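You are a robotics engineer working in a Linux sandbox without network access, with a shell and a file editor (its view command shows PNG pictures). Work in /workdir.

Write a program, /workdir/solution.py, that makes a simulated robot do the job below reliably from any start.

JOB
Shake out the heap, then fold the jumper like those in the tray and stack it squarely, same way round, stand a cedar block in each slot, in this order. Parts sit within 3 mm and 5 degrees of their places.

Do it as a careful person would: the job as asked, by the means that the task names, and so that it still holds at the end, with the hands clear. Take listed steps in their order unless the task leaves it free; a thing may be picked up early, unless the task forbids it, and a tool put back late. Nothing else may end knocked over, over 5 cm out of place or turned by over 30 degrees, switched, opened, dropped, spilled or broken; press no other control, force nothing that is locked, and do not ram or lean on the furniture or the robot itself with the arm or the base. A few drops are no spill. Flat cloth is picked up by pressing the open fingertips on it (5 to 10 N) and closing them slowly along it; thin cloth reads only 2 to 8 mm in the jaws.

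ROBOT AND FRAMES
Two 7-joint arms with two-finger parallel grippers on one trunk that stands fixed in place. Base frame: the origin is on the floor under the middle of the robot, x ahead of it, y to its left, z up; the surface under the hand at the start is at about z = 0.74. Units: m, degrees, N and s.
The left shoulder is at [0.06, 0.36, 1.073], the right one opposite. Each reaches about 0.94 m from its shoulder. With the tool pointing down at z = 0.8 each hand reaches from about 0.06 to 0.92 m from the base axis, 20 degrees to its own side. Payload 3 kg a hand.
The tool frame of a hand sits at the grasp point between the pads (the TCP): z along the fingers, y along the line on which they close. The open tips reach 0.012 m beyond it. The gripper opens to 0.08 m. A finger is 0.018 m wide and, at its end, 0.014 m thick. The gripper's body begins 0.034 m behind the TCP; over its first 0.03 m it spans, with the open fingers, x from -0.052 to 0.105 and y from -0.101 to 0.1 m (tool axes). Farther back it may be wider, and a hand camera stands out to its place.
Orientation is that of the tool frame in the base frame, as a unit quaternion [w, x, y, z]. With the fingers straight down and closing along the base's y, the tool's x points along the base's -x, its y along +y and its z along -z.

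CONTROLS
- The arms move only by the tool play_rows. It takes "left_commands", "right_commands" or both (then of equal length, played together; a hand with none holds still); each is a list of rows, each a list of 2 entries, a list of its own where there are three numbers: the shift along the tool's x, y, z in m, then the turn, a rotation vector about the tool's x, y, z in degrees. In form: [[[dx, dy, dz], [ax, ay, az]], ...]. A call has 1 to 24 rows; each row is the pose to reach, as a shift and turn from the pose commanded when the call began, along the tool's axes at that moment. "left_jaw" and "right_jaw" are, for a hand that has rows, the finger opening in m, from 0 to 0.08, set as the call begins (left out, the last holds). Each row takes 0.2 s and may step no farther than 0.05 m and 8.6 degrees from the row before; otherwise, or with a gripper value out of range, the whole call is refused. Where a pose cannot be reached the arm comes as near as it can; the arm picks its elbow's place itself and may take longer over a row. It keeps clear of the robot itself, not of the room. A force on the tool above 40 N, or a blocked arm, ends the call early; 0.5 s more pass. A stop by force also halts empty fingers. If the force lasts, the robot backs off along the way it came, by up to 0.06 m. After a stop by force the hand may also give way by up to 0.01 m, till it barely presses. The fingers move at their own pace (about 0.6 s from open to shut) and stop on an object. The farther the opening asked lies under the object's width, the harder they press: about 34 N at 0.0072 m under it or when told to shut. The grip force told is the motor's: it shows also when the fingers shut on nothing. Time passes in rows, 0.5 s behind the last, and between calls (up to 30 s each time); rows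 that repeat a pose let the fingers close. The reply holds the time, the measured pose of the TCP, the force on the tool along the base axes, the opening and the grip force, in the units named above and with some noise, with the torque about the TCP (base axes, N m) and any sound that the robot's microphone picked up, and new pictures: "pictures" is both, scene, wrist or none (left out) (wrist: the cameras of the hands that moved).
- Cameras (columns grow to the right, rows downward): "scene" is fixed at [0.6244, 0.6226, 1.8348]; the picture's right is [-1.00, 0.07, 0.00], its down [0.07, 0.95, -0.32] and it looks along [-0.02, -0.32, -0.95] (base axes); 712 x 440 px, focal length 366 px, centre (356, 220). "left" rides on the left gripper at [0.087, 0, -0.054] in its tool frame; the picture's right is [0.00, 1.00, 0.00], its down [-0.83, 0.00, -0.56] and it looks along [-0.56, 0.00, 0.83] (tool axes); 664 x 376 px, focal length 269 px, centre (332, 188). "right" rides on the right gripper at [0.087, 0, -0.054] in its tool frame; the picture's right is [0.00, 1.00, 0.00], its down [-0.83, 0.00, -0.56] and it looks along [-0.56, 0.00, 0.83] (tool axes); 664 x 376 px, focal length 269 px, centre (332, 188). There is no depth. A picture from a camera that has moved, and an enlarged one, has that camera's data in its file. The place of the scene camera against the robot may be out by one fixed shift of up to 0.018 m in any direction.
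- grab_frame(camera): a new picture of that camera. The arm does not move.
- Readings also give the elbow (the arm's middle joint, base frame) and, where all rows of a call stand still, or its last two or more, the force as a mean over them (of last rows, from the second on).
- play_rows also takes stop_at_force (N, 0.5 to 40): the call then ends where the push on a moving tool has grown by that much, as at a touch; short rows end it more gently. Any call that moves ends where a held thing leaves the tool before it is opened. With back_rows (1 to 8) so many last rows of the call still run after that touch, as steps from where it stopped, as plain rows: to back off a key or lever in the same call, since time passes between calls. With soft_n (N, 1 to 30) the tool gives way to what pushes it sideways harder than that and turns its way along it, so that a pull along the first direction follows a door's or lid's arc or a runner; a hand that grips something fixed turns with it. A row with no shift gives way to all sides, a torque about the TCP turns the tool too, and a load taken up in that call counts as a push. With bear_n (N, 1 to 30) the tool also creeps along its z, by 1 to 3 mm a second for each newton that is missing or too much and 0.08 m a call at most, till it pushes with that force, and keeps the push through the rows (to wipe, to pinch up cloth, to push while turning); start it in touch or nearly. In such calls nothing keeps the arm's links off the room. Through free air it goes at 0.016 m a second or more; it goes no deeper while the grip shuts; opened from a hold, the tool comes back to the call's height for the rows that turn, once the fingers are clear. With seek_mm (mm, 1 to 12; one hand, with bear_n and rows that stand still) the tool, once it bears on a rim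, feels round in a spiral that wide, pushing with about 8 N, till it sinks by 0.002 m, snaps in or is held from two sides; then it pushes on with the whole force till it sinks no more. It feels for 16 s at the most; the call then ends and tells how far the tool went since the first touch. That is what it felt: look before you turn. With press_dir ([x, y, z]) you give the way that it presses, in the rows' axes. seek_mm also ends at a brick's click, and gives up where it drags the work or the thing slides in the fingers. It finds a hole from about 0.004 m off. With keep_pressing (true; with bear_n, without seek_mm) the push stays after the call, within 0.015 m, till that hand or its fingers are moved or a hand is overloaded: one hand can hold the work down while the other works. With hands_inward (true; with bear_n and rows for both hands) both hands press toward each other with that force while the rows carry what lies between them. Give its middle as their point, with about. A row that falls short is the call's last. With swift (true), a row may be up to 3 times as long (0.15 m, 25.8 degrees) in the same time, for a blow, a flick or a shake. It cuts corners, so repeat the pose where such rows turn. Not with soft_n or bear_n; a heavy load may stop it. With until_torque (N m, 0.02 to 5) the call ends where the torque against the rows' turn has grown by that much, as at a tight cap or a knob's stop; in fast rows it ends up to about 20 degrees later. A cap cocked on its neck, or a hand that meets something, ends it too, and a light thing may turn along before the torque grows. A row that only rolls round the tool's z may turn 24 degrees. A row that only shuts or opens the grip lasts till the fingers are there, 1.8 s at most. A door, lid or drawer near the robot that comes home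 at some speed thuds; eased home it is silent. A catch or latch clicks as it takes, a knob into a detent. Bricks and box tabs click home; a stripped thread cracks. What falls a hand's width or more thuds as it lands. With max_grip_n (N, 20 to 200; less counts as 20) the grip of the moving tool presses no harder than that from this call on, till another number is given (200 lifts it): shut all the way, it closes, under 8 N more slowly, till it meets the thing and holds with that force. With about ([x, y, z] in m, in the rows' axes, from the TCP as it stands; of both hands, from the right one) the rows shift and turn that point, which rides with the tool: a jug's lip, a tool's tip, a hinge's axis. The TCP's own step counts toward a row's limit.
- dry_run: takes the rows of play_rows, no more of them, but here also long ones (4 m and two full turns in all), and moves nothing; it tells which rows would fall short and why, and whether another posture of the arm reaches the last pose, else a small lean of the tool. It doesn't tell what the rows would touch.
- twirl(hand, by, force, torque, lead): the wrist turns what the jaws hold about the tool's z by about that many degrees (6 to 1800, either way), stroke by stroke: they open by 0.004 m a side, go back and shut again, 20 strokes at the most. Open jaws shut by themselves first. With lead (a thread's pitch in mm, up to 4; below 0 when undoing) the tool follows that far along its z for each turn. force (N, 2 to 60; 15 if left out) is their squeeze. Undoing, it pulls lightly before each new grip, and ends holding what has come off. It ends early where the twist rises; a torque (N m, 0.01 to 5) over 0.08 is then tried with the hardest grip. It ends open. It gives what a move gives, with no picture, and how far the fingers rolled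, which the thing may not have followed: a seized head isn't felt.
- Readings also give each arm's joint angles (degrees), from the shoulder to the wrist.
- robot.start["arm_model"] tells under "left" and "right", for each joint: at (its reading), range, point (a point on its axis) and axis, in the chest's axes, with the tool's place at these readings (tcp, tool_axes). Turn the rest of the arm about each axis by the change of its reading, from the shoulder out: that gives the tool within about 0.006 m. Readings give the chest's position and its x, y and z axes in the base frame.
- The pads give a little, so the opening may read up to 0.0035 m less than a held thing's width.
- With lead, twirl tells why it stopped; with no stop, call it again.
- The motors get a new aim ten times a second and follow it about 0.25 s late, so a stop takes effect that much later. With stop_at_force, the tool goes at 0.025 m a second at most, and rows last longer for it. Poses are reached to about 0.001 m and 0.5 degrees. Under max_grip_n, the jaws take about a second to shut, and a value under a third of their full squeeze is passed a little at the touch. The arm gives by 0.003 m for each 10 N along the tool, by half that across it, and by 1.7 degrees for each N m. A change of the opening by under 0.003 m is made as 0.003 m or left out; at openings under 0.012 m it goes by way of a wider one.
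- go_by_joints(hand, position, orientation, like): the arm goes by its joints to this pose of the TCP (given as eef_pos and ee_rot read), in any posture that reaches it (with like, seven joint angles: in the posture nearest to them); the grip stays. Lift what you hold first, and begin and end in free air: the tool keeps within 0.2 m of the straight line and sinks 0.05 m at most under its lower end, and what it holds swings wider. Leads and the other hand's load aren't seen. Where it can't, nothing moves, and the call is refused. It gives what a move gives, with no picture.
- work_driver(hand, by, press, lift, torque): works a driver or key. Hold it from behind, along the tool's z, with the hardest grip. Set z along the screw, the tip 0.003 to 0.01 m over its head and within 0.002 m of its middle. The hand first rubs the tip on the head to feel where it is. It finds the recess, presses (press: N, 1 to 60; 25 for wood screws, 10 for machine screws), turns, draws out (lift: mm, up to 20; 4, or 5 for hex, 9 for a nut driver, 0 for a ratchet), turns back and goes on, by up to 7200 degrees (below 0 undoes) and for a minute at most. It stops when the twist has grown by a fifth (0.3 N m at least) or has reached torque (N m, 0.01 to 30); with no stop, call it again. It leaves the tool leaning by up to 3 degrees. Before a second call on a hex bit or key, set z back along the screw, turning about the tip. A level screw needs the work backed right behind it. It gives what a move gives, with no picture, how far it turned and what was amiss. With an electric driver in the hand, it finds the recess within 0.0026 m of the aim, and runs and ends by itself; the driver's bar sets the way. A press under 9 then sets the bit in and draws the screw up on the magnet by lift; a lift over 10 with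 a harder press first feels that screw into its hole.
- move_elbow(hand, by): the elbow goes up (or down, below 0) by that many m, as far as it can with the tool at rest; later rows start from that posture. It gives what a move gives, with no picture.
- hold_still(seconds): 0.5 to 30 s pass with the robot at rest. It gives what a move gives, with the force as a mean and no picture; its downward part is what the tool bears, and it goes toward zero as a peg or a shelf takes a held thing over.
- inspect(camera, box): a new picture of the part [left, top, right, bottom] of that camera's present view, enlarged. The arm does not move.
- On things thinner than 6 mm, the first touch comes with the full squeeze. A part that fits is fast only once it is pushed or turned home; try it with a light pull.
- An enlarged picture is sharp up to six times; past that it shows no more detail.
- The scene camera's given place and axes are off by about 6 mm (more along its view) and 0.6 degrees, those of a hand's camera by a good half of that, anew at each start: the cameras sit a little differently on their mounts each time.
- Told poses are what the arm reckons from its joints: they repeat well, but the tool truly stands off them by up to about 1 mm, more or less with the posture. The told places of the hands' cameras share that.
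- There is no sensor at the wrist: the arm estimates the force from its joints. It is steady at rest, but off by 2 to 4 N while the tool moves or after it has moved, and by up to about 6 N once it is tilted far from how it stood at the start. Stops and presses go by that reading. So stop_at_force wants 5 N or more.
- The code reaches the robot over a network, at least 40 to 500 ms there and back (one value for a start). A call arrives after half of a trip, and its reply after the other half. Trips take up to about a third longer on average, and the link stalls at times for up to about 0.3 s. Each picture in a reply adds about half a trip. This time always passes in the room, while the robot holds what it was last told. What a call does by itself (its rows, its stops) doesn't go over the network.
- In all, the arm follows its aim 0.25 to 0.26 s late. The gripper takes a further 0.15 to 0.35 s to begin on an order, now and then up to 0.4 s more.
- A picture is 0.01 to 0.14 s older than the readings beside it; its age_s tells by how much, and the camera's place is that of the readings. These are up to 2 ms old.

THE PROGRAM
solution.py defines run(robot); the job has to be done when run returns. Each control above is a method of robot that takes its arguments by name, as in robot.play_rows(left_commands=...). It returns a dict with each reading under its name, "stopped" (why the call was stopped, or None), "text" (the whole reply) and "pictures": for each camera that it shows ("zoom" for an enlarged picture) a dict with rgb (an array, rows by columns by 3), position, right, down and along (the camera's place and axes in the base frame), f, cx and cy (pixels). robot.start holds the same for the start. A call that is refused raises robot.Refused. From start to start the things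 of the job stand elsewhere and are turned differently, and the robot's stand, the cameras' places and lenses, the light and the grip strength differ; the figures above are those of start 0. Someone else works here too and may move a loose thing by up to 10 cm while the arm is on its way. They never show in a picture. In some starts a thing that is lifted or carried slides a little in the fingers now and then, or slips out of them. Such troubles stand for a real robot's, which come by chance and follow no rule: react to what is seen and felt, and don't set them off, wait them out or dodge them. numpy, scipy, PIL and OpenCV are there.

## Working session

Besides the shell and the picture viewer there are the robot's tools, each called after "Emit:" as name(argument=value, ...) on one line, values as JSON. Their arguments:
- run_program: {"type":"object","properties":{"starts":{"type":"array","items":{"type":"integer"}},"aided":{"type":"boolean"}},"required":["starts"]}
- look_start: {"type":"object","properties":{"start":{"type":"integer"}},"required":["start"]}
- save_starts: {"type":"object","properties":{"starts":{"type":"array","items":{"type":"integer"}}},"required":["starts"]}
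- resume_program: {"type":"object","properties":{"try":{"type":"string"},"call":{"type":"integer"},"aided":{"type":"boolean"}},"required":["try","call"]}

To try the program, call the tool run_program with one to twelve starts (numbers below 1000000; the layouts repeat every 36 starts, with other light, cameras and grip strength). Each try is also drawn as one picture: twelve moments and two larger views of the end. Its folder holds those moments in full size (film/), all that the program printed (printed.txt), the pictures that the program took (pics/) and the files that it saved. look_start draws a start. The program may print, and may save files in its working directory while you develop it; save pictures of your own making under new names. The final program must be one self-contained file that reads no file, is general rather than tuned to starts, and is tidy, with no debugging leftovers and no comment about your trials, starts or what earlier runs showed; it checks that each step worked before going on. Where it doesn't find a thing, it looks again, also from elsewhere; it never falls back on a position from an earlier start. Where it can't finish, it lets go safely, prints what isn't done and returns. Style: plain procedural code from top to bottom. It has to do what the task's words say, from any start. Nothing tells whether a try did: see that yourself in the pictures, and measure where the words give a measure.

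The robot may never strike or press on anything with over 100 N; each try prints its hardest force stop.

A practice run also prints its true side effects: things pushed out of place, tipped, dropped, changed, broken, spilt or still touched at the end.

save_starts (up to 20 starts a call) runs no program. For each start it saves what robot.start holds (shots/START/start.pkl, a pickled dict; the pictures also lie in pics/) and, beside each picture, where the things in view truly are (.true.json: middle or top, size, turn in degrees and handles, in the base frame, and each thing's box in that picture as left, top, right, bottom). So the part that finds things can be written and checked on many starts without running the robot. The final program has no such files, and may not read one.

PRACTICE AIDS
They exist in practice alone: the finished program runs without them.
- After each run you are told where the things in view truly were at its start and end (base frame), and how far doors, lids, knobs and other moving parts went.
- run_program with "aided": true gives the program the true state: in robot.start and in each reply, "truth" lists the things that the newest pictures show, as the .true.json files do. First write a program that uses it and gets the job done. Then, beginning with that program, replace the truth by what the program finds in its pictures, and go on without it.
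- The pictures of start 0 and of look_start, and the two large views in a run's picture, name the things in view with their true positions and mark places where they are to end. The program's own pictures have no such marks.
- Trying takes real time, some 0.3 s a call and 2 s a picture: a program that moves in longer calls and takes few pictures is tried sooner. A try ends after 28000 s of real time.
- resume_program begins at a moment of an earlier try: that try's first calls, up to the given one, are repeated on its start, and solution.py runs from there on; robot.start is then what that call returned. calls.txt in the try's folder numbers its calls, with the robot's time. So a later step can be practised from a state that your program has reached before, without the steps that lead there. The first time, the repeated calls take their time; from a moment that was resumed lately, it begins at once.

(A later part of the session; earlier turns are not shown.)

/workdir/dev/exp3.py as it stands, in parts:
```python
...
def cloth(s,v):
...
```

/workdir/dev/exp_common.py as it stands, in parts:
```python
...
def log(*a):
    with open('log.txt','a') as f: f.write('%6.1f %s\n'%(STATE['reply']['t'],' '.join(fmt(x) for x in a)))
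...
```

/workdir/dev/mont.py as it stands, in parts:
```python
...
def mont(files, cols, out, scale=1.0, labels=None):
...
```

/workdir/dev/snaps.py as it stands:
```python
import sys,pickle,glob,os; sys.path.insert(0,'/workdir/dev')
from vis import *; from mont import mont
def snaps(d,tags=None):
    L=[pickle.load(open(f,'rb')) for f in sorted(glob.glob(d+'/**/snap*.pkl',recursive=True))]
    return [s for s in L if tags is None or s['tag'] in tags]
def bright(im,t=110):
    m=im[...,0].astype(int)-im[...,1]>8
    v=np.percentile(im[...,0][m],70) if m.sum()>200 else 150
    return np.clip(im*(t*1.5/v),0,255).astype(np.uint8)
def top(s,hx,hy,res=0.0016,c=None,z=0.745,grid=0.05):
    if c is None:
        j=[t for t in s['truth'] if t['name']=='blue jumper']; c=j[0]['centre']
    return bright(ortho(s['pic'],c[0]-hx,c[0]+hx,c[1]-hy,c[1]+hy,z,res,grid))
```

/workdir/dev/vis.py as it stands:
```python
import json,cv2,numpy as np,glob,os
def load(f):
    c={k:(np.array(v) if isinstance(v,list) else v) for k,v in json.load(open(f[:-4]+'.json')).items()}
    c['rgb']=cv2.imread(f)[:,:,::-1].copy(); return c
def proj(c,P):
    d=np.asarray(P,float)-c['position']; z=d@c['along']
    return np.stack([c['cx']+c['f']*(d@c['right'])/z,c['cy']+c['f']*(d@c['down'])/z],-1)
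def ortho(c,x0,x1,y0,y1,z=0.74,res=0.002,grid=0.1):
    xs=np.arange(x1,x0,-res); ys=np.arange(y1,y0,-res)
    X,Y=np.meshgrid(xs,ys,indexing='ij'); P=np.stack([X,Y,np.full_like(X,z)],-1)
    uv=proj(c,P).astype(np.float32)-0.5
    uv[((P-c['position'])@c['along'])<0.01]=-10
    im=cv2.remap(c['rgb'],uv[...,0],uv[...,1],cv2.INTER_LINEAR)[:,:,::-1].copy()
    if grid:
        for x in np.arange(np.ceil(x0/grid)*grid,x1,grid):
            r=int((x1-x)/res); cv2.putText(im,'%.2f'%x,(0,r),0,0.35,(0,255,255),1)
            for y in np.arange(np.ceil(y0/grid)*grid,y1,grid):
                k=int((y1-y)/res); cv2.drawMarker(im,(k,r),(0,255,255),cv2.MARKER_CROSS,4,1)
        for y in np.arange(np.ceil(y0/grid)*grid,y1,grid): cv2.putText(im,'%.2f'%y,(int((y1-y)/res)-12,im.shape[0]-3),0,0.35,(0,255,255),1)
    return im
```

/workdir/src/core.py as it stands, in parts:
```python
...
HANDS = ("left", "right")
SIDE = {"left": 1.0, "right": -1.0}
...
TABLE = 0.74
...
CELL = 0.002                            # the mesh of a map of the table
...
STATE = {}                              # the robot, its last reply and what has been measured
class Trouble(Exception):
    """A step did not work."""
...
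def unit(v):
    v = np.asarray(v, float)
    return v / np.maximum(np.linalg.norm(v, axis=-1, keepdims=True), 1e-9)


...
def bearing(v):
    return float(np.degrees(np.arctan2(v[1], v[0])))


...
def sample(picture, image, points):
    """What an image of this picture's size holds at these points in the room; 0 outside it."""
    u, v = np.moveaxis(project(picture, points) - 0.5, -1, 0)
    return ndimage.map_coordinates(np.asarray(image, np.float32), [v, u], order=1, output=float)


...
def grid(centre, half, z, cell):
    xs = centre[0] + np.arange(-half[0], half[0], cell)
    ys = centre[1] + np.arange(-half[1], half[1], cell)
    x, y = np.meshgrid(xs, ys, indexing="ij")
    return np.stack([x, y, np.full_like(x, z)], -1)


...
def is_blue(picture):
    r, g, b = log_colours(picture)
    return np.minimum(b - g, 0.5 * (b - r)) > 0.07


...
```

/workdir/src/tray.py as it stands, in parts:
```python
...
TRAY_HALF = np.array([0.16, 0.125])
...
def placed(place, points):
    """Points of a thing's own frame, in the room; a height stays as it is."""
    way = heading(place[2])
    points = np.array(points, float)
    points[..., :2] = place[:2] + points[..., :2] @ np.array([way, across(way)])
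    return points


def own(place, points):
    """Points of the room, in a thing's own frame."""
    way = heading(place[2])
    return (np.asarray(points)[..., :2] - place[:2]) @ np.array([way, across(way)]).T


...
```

View /workdir/view/a.png

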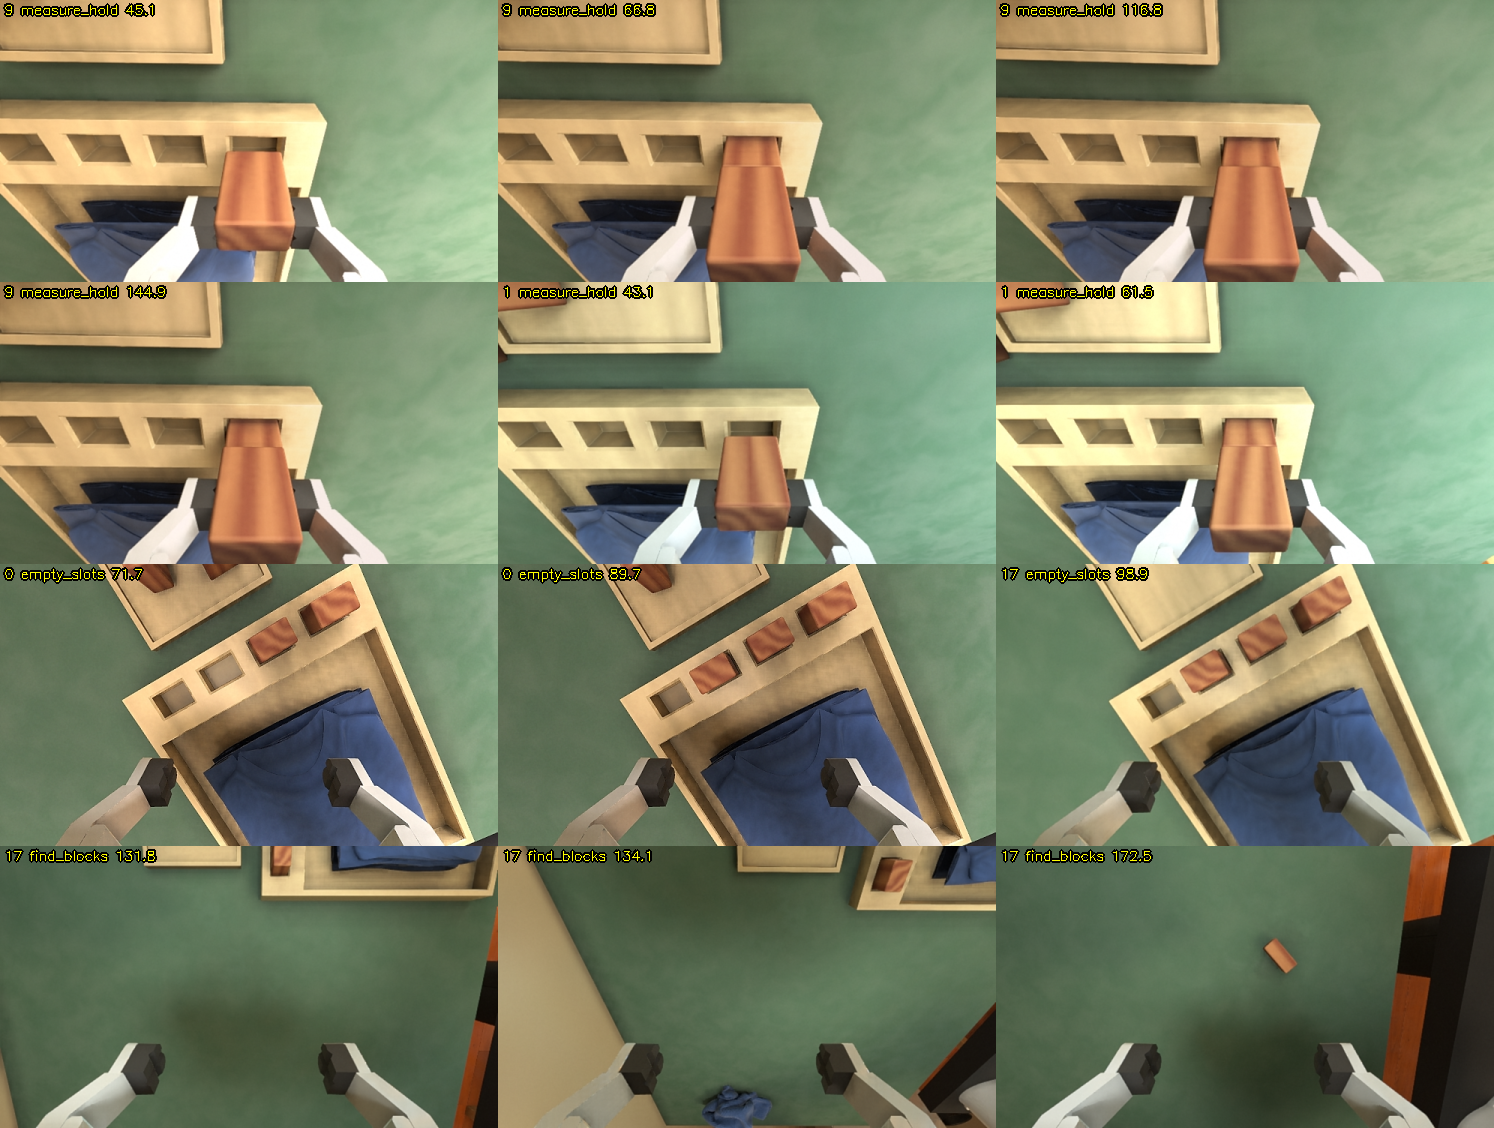

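```bash
cd /workdir; cat > tmp/v5.py <<'E'
import sys; sys.path.insert(0,'/workdir/dev')
from snaps import *
ims=[];lab=[]
for st in (2,10,20,14):
    S=snaps(f'/workdir/runs/006_start{st}')
    k=[i for i,s in enumerate(S) if s['tag']=='pack'][0]
    j=[s for s in S[:k] if s['tag'] in('flap','sleeve')][-1]
    ims+= [top(j,0.2,0.2,0.00125),top(S[k],0.2,0.2,0.00125)]; lab+=[str(st),'pack']
    for s in S[k+1:]:
        if s['tag'] in('shut','hang','end'): ims.append(bright(s['pic']['rgb'][30:350,172:492,::-1].copy())); lab.append(s['tag'])
mont(ims,5,'/workdir/view/a.png',0.9,lab)
E
python3 tmp/v5.py
```

```text
(no output)
```

View /workdir/view/a.png

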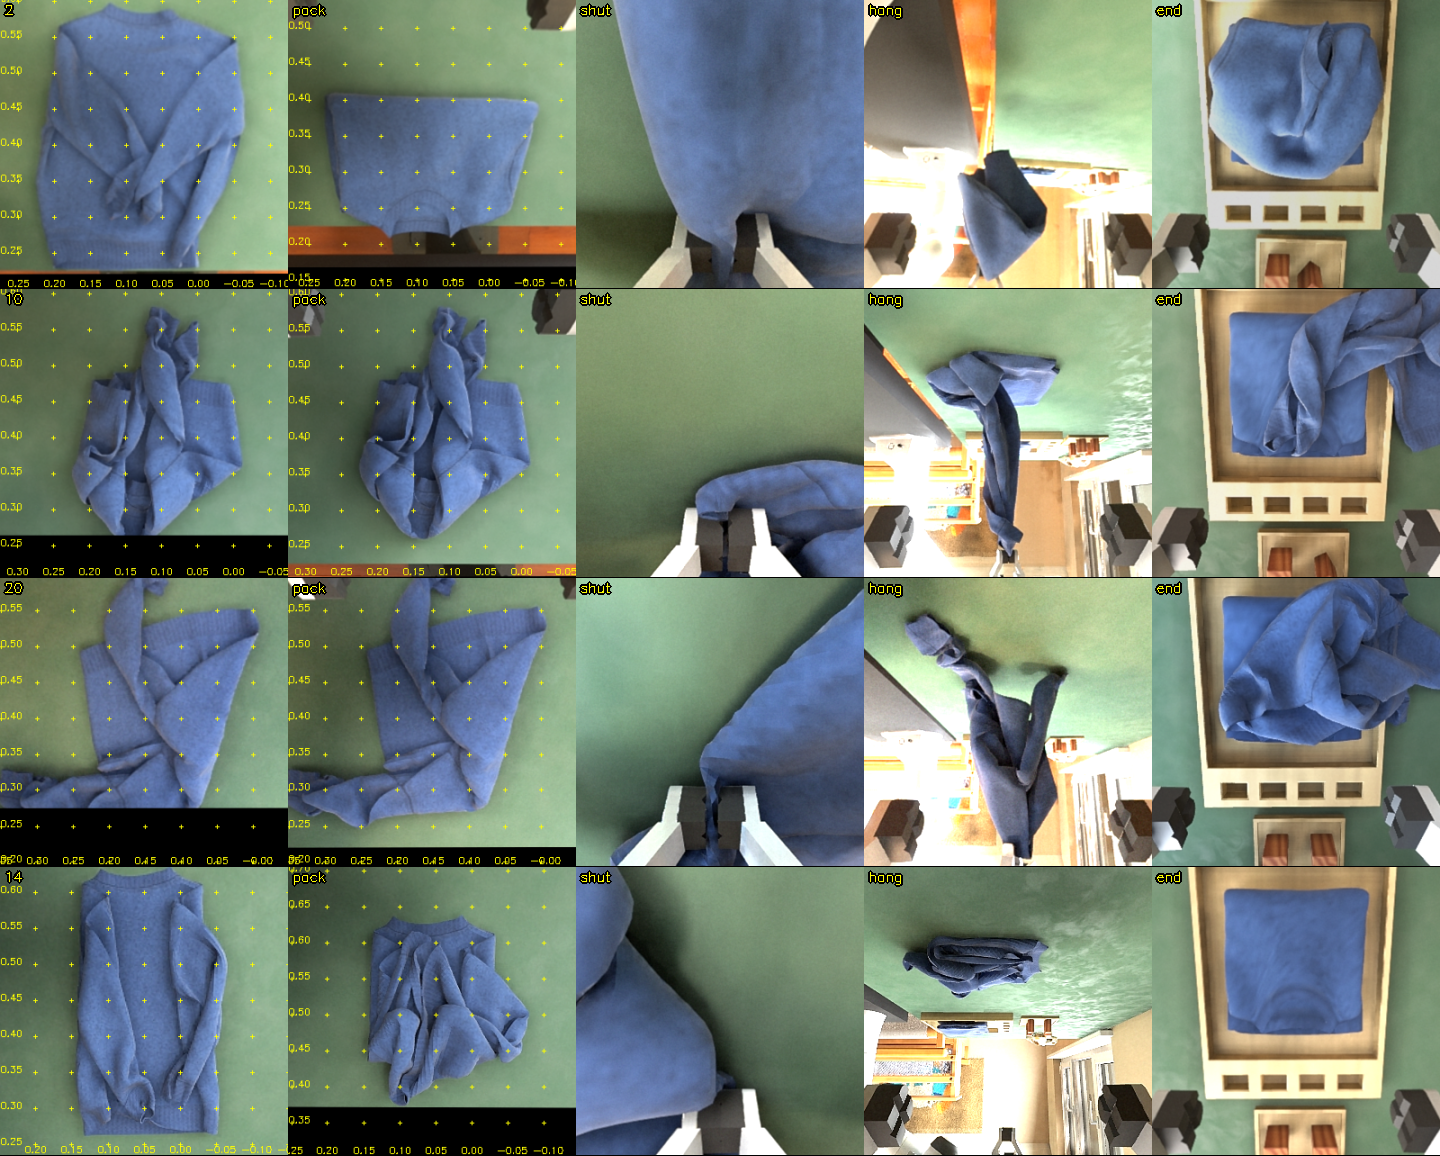

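```bash
cd /workdir; cat > tmp/v6.py <<'E'
import sys; sys.path.insert(0,'/workdir/dev')
from snaps import *
ims=[];lab=[]
for st,tag in ((2,'collar'),(14,'collar'),(8,'collar'),(27,'collar'),(35,'collar'),(31,'A'),(20,'A'),(2,'pack')):
    s=snaps(f'/workdir/runs/006_start{st}',(tag,))[0]; j=[t for t in s['truth'] if t['name']=='blue jumper'][0]
    ims.append(top(s,0.09,0.12,0.0008,c=j['neck'],grid=0)); lab.append(f'{st} {tag}')
for st in (1,17,0,13,22,21,9,28):
    s=snaps(f'/workdir/runs/010_start{st}',('run',))[0]; j=[t for t in s['truth'] if t['name']=='blue jumper'][0]
    ims.append(top(s,0.14,0.187,0.00125,grid=0)); lab.append(f'{st}')
mont(ims,4,'/workdir/view/a.png',1.0,lab)
E
python3 tmp/v6.py
```

```text
(no output)
```

View /workdir/view/a.png

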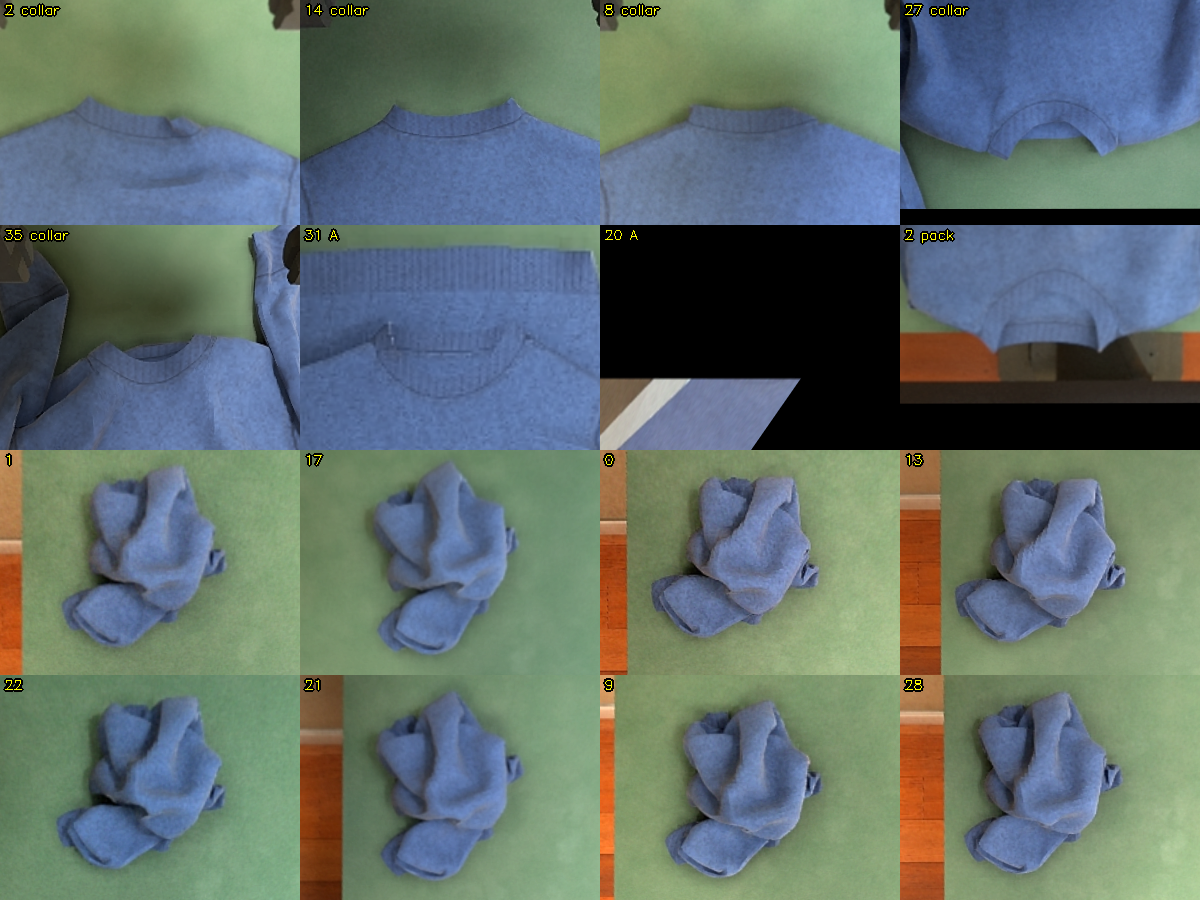

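```bash
cd /workdir; cat > src/clothvision.py <<'E'
# ---------------------------------------------------------------- seeing the jumper
# The jumper's own x runs from its collar to its hem. A map is a grid of points and a mask.

LENGTH = 0.345
FLANK = np.array([[0.035, 0.155], [0.135, 0.15], [LENGTH, 0.128]])      # shoulder, armpit, hem corner


def cloth_map(picture, centre, half=(0.3, 0.5)):
    """The largest blue patch on the table, outside the tray."""
    points = grid(centre, half, TABLE + 0.004, CELL)
    blue = (sample(picture, is_blue(picture), points) > 0.5) & (points[..., 0] < STATE["home"][0] + 0.58)
    blue &= (abs(own(STATE["tray"], points)) > TRAY_HALF + 0.01).any(-1)
    labels = ndimage.label(ndimage.binary_closing(ndimage.binary_opening(blue), iterations=2))[0]
    sizes = np.bincount(labels.ravel(), minlength=2)[1:]
    if sizes.max() * CELL ** 2 < 0.006:
        raise Trouble("the jumper is not to be seen")
    return points[..., :2], labels == np.argmax(sizes) + 1


def cloth_tip(cloth, way):
    """The narrow end that sticks out most this way: a point just inside it, and where it points."""
    points, mask = cloth
    inside = ndimage.distance_transform_edt(mask) * CELL
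    radius = min(0.03, 0.8 * inside.max())
    reached = ndimage.distance_transform_edt(inside < radius) * CELL <= radius
    depth = np.zeros(mask.shape)
    for k in range(200):
        depth += CELL * (mask & ~reached)
        shape = cv2.getStructuringElement((cv2.MORPH_CROSS, cv2.MORPH_RECT)[k % 2], (3, 3))
        reached = (cv2.dilate(reached.astype(np.uint8), shape) > 0) & mask
    labels, count = ndimage.label(depth > 0, np.ones((3, 3)))
    ends = []
    for k in range(1, count + 1):
        part, deep = points[labels == k], depth[labels == k]
        end = part[deep > deep.max() - 0.022].mean(0)
        ends.append((end @ way + 3 * min(deep.max(), 0.03), end))
    if not ends:
        raise Trouble("no end of the jumper sticks out")
    end = max(ends, key=lambda scored: scored[0])[1]
    return end, unit(end - points[mask & (np.linalg.norm(points - end, axis=-1) < 0.07)].mean(0))


def hem_corners(cloth):
    """The corners of the edge that lies nearest to the robot, for each hand."""
    points = cloth[0][cloth[1]]
    points = points[abs(points[:, 1] - points[:, 1].mean()) < 0.17]
    points = points[points[:, 0] < points[:, 0].min() + 0.07]
    return {hand: points[np.argmax(SIDE[hand] * points[:, 1] - points[:, 0])] for hand in HANDS}


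def body_outline():
    """Points on the flat body's outline, clear of the collar and the sleeves."""
    lines = [((0.014, 0.07), (0.032, 0.135)), ((0.16, 0.147), (0.33, 0.13)), ((LENGTH, 0.11), (LENGTH, 0.005))]
    half = np.concatenate([np.linspace(a, b, 12) for a, b in lines])
    return np.concatenate([half, half * [1, -1]])


def fit_body(cloth, guess):
    """The place of the flat jumper, and how far each point of its outline is from the cloth's edge."""
    points, mask = cloth
    distance = (ndimage.distance_transform_edt(~mask) - ndimage.distance_transform_edt(mask)) * CELL

    def misfit(place):
        return ndimage.map_coordinates(distance, (placed(place, body_outline()) - points[0, 0]).T / CELL,
                                       order=1, mode="nearest")

    for tolerance in (0.02, 0.004):
        guess = least_squares(misfit, guess, loss="cauchy", f_scale=tolerance, x_scale=[0.01, 0.01, 3.0]).x
    return guess, misfit(guess)


def front_seam(picture, collar):
    """How clearly the deep seam of the collar's front shows; the collar's x points into the body."""
    grey = np.log(picture["rgb"].astype(np.float32).sum(-1) + 10.0)
    angles = np.radians(np.linspace(-55, 55, 45))
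    radii = 0.05 + np.arange(-0.007, 0.0071, 0.0005)
    rays = np.stack([np.cos(angles), np.sin(angles), 0 * angles], -1)[:, None] * radii[:, None]
    best = 0.0
    for x in np.arange(-0.014, 0.01, 0.001):
        for y in np.arange(-0.01, 0.011, 0.0025):
            shades = sample(picture, grey, placed(collar, rays + [x, y, TABLE + 0.004]))
            dip = np.minimum(shades[:, 8:11].mean(1), shades[:, 18:21].mean(1)) - shades[:, 13:16].mean(1)
            best = max(best, np.percentile(dip, 35))
    return best
E
cat > tmp/c2.py <<'E'
import sys,time; sys.path.insert(0,'/workdir/dev')
from snaps import *
exec(''.join(open(f'/workdir/src/{f}.py').read()+'\n' for f in ('core','tray','survey','clothvision')))
TR={2:(.432,-.46),14:(.432,-.46),3:(.432,-.36),8:(.432,-.46),6:(.432,-.46),10:(.432,-.36),20:(.382,-.46),27:(.482,-.41),31:(.432,-.41),35:(.482,-.41)}
J=lambda s:[t for t in s['truth'] if t['name']=='blue jumper'][0]
for st in (1,17,0,13,22,21,9,28,11,18):
  out=[]
  for s in snaps(f'/workdir/runs/010_start{st}',('run',)):
    STATE['tray']=STATE['home']=s['tray']; j=J(s); t0=time.time()
    e,d=cloth_tip(cloth_map(s['pic'],j['centre'],(0.2,0.2)),np.array([0,-1.])); out.append((np.round(1000*(e-j['own_corners'][0][:2])),round(bearing(d)),round(time.time()-t0,2)))
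  print('heap',st,out)
for st in TR:
  STATE['tray']=STATE['home']=np.r_[TR[st],0]; out=[]
  for s in snaps(f'/workdir/runs/006_start{st}',('drape','F','collar')):
    try:
      j=J(s); C=np.array(j['own_corners'])[:2,:2]; cl=cloth_map(s['pic'],j['centre'])
      if s['tag']=='drape': e,d=cloth_tip(cl,np.array([0,-1.])); out.append('drape %d'%(1000*np.linalg.norm(C-e,axis=1).min()))
      if s['tag']=='F':
        n=np.array(j['neck'][:2]); g=np.r_[n,180 if n[0]>j['centre'][0] else 0]
        place,err=fit_body(cl,g); out.append('F %s share %.2f'%(np.round(own(place,n)*1000),(abs(err)<0.008).mean())); 
        if st in(2,14,8,3,6): out.append(str(np.round(err.reshape(6,12)[:,[0,11]]*1000).astype(int).tolist()))
        out.append(str([int(1000*np.linalg.norm(C-cloth_tip(cl,np.array([0,k]))[0],axis=1).min()) for k in (1,-1.)]))
      if s['tag']=='collar': out.append('seam %.3f'%front_seam(s['pic'],place))
    except Exception as e: out.append(str(e)[:30])
  print(st,*out)
E
python3 tmp/c2.py
```

```text
heap 1 [(array([-0.,  8.]), -102, 0.03), (array([-2., 12.]), -102, 0.02)]
heap 17 [(array([-3.,  8.]), -85, 0.02), (array([-3.,  9.]), -89, 0.02)]
heap 0 [(array([ 1., 16.]), -113, 0.02), (array([ 1., 16.]), -111, 0.02)]
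heap 13 [(array([-2.,  8.]), -111, 0.02), (array([-1.,  8.]), -109, 0.02)]
heap 22 [(array([-3.,  7.]), -111, 0.02), (array([-1.,  8.]), -114, 0.02)]
heap 21 [(array([-5.,  6.]), -82, 0.02), (array([-5.,  7.]), -85, 0.02)]
heap 9 [(array([-6., 10.]), -90, 0.02), (array([-6., 13.]), -91, 0.02)]
heap 28 [(array([ 1., 13.]), -91, 0.02), (array([ 1., 12.]), -91, 0.02)]
heap 11 [(array([-6., 13.]), -103, 0.02), (array([-5., 14.]), -104, 0.02)]
heap 18 [(array([5., 9.]), -104, 0.02), (array([ 5., 10.]), -107, 0.02)]
2 drape 28 F [ 9. 13.] share 0.74 [[8, 16], [-11, -2], [1, 1], [0, 9], [-5, 0], [1, 1]] [31, 20] seam 0.000
14 drape 18 F [-18. -12.] share 0.57 [[-16, -12], [-2, 2], [3, -6], [-20, -10], [-8, 11], [10, -5]] [14, 6] seam 0.000
3 drape 23 F [11. 16.] share 0.51 [[6, 30], [-7, -3], [10, 0], [67, 88], [-9, 4], [4, -1]] [140, 212] seam 0.000
8 drape 52 F [ 19. -42.] share 0.40 [[10, 1], [1, 22], [29, 21], [5, 24], [-48, 11], [-2, 20]] [96, 70] seam 0.000
6 drape 50 F [31. 53.] share 0.40 [[80, 35], [26, -1], [3, 4], [157, 178], [79, 44], [23, 2]] [226, 237] seam 0.000
10 drape 62 F [-52. -60.] share 0.24 [27, 71] seam 0.000
20 drape 16 F [151.  55.] share 0.18 [24, 13] seam 0.000
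27 drape 61 F [34.  1.] share 0.93 [160, 17] seam 0.043
31 drape 38 F [144. -41.] share 0.25 [19, 17] seam 0.000
35 drape 69 F [11.  4.] share 0.69 [13, 186] seam 0.028
```

```bash
cd /workdir; cat > tmp/v7.py <<'E'
import sys; sys.path.insert(0,'/workdir/dev')
from snaps import *
ims=[];lab=[]
for st in (2,3,8,6,27,35):
    for s in snaps(f'/workdir/runs/006_start{st}',('drape','A','F')):
        j=[t for t in s['truth'] if t['name']=='blue jumper'][0]
        if s['tag']=='drape': ims.append(top(s,0.26,0.40,0.002,c=s['pic']['position'],grid=0))
        else: ims.append(top(s,0.26,0.40,0.002,grid=0))
        lab.append(f"{st} {s['tag']}")
mont(ims,3,'/workdir/view/a.png',1.0,lab)
E
python3 tmp/v7.py; for s in 3 8 6; do grep -E "stopped|hem" runs/006_start$s/log.txt | cut -c1-150 | head -4; done
```

```text
  32.2 shut stopped in row 1 (right hand): the force on the tool passed its limit at 40 N (the readings are from after the stop); the commanded pose i
  52.4 hem [0.662, 0.314] [0.676, 0.066]
  49.8 hem [0.604, 0.178] [0.61, -0.078]
  47.7 hem [0.616, 0.178] [0.604, -0.072]
```

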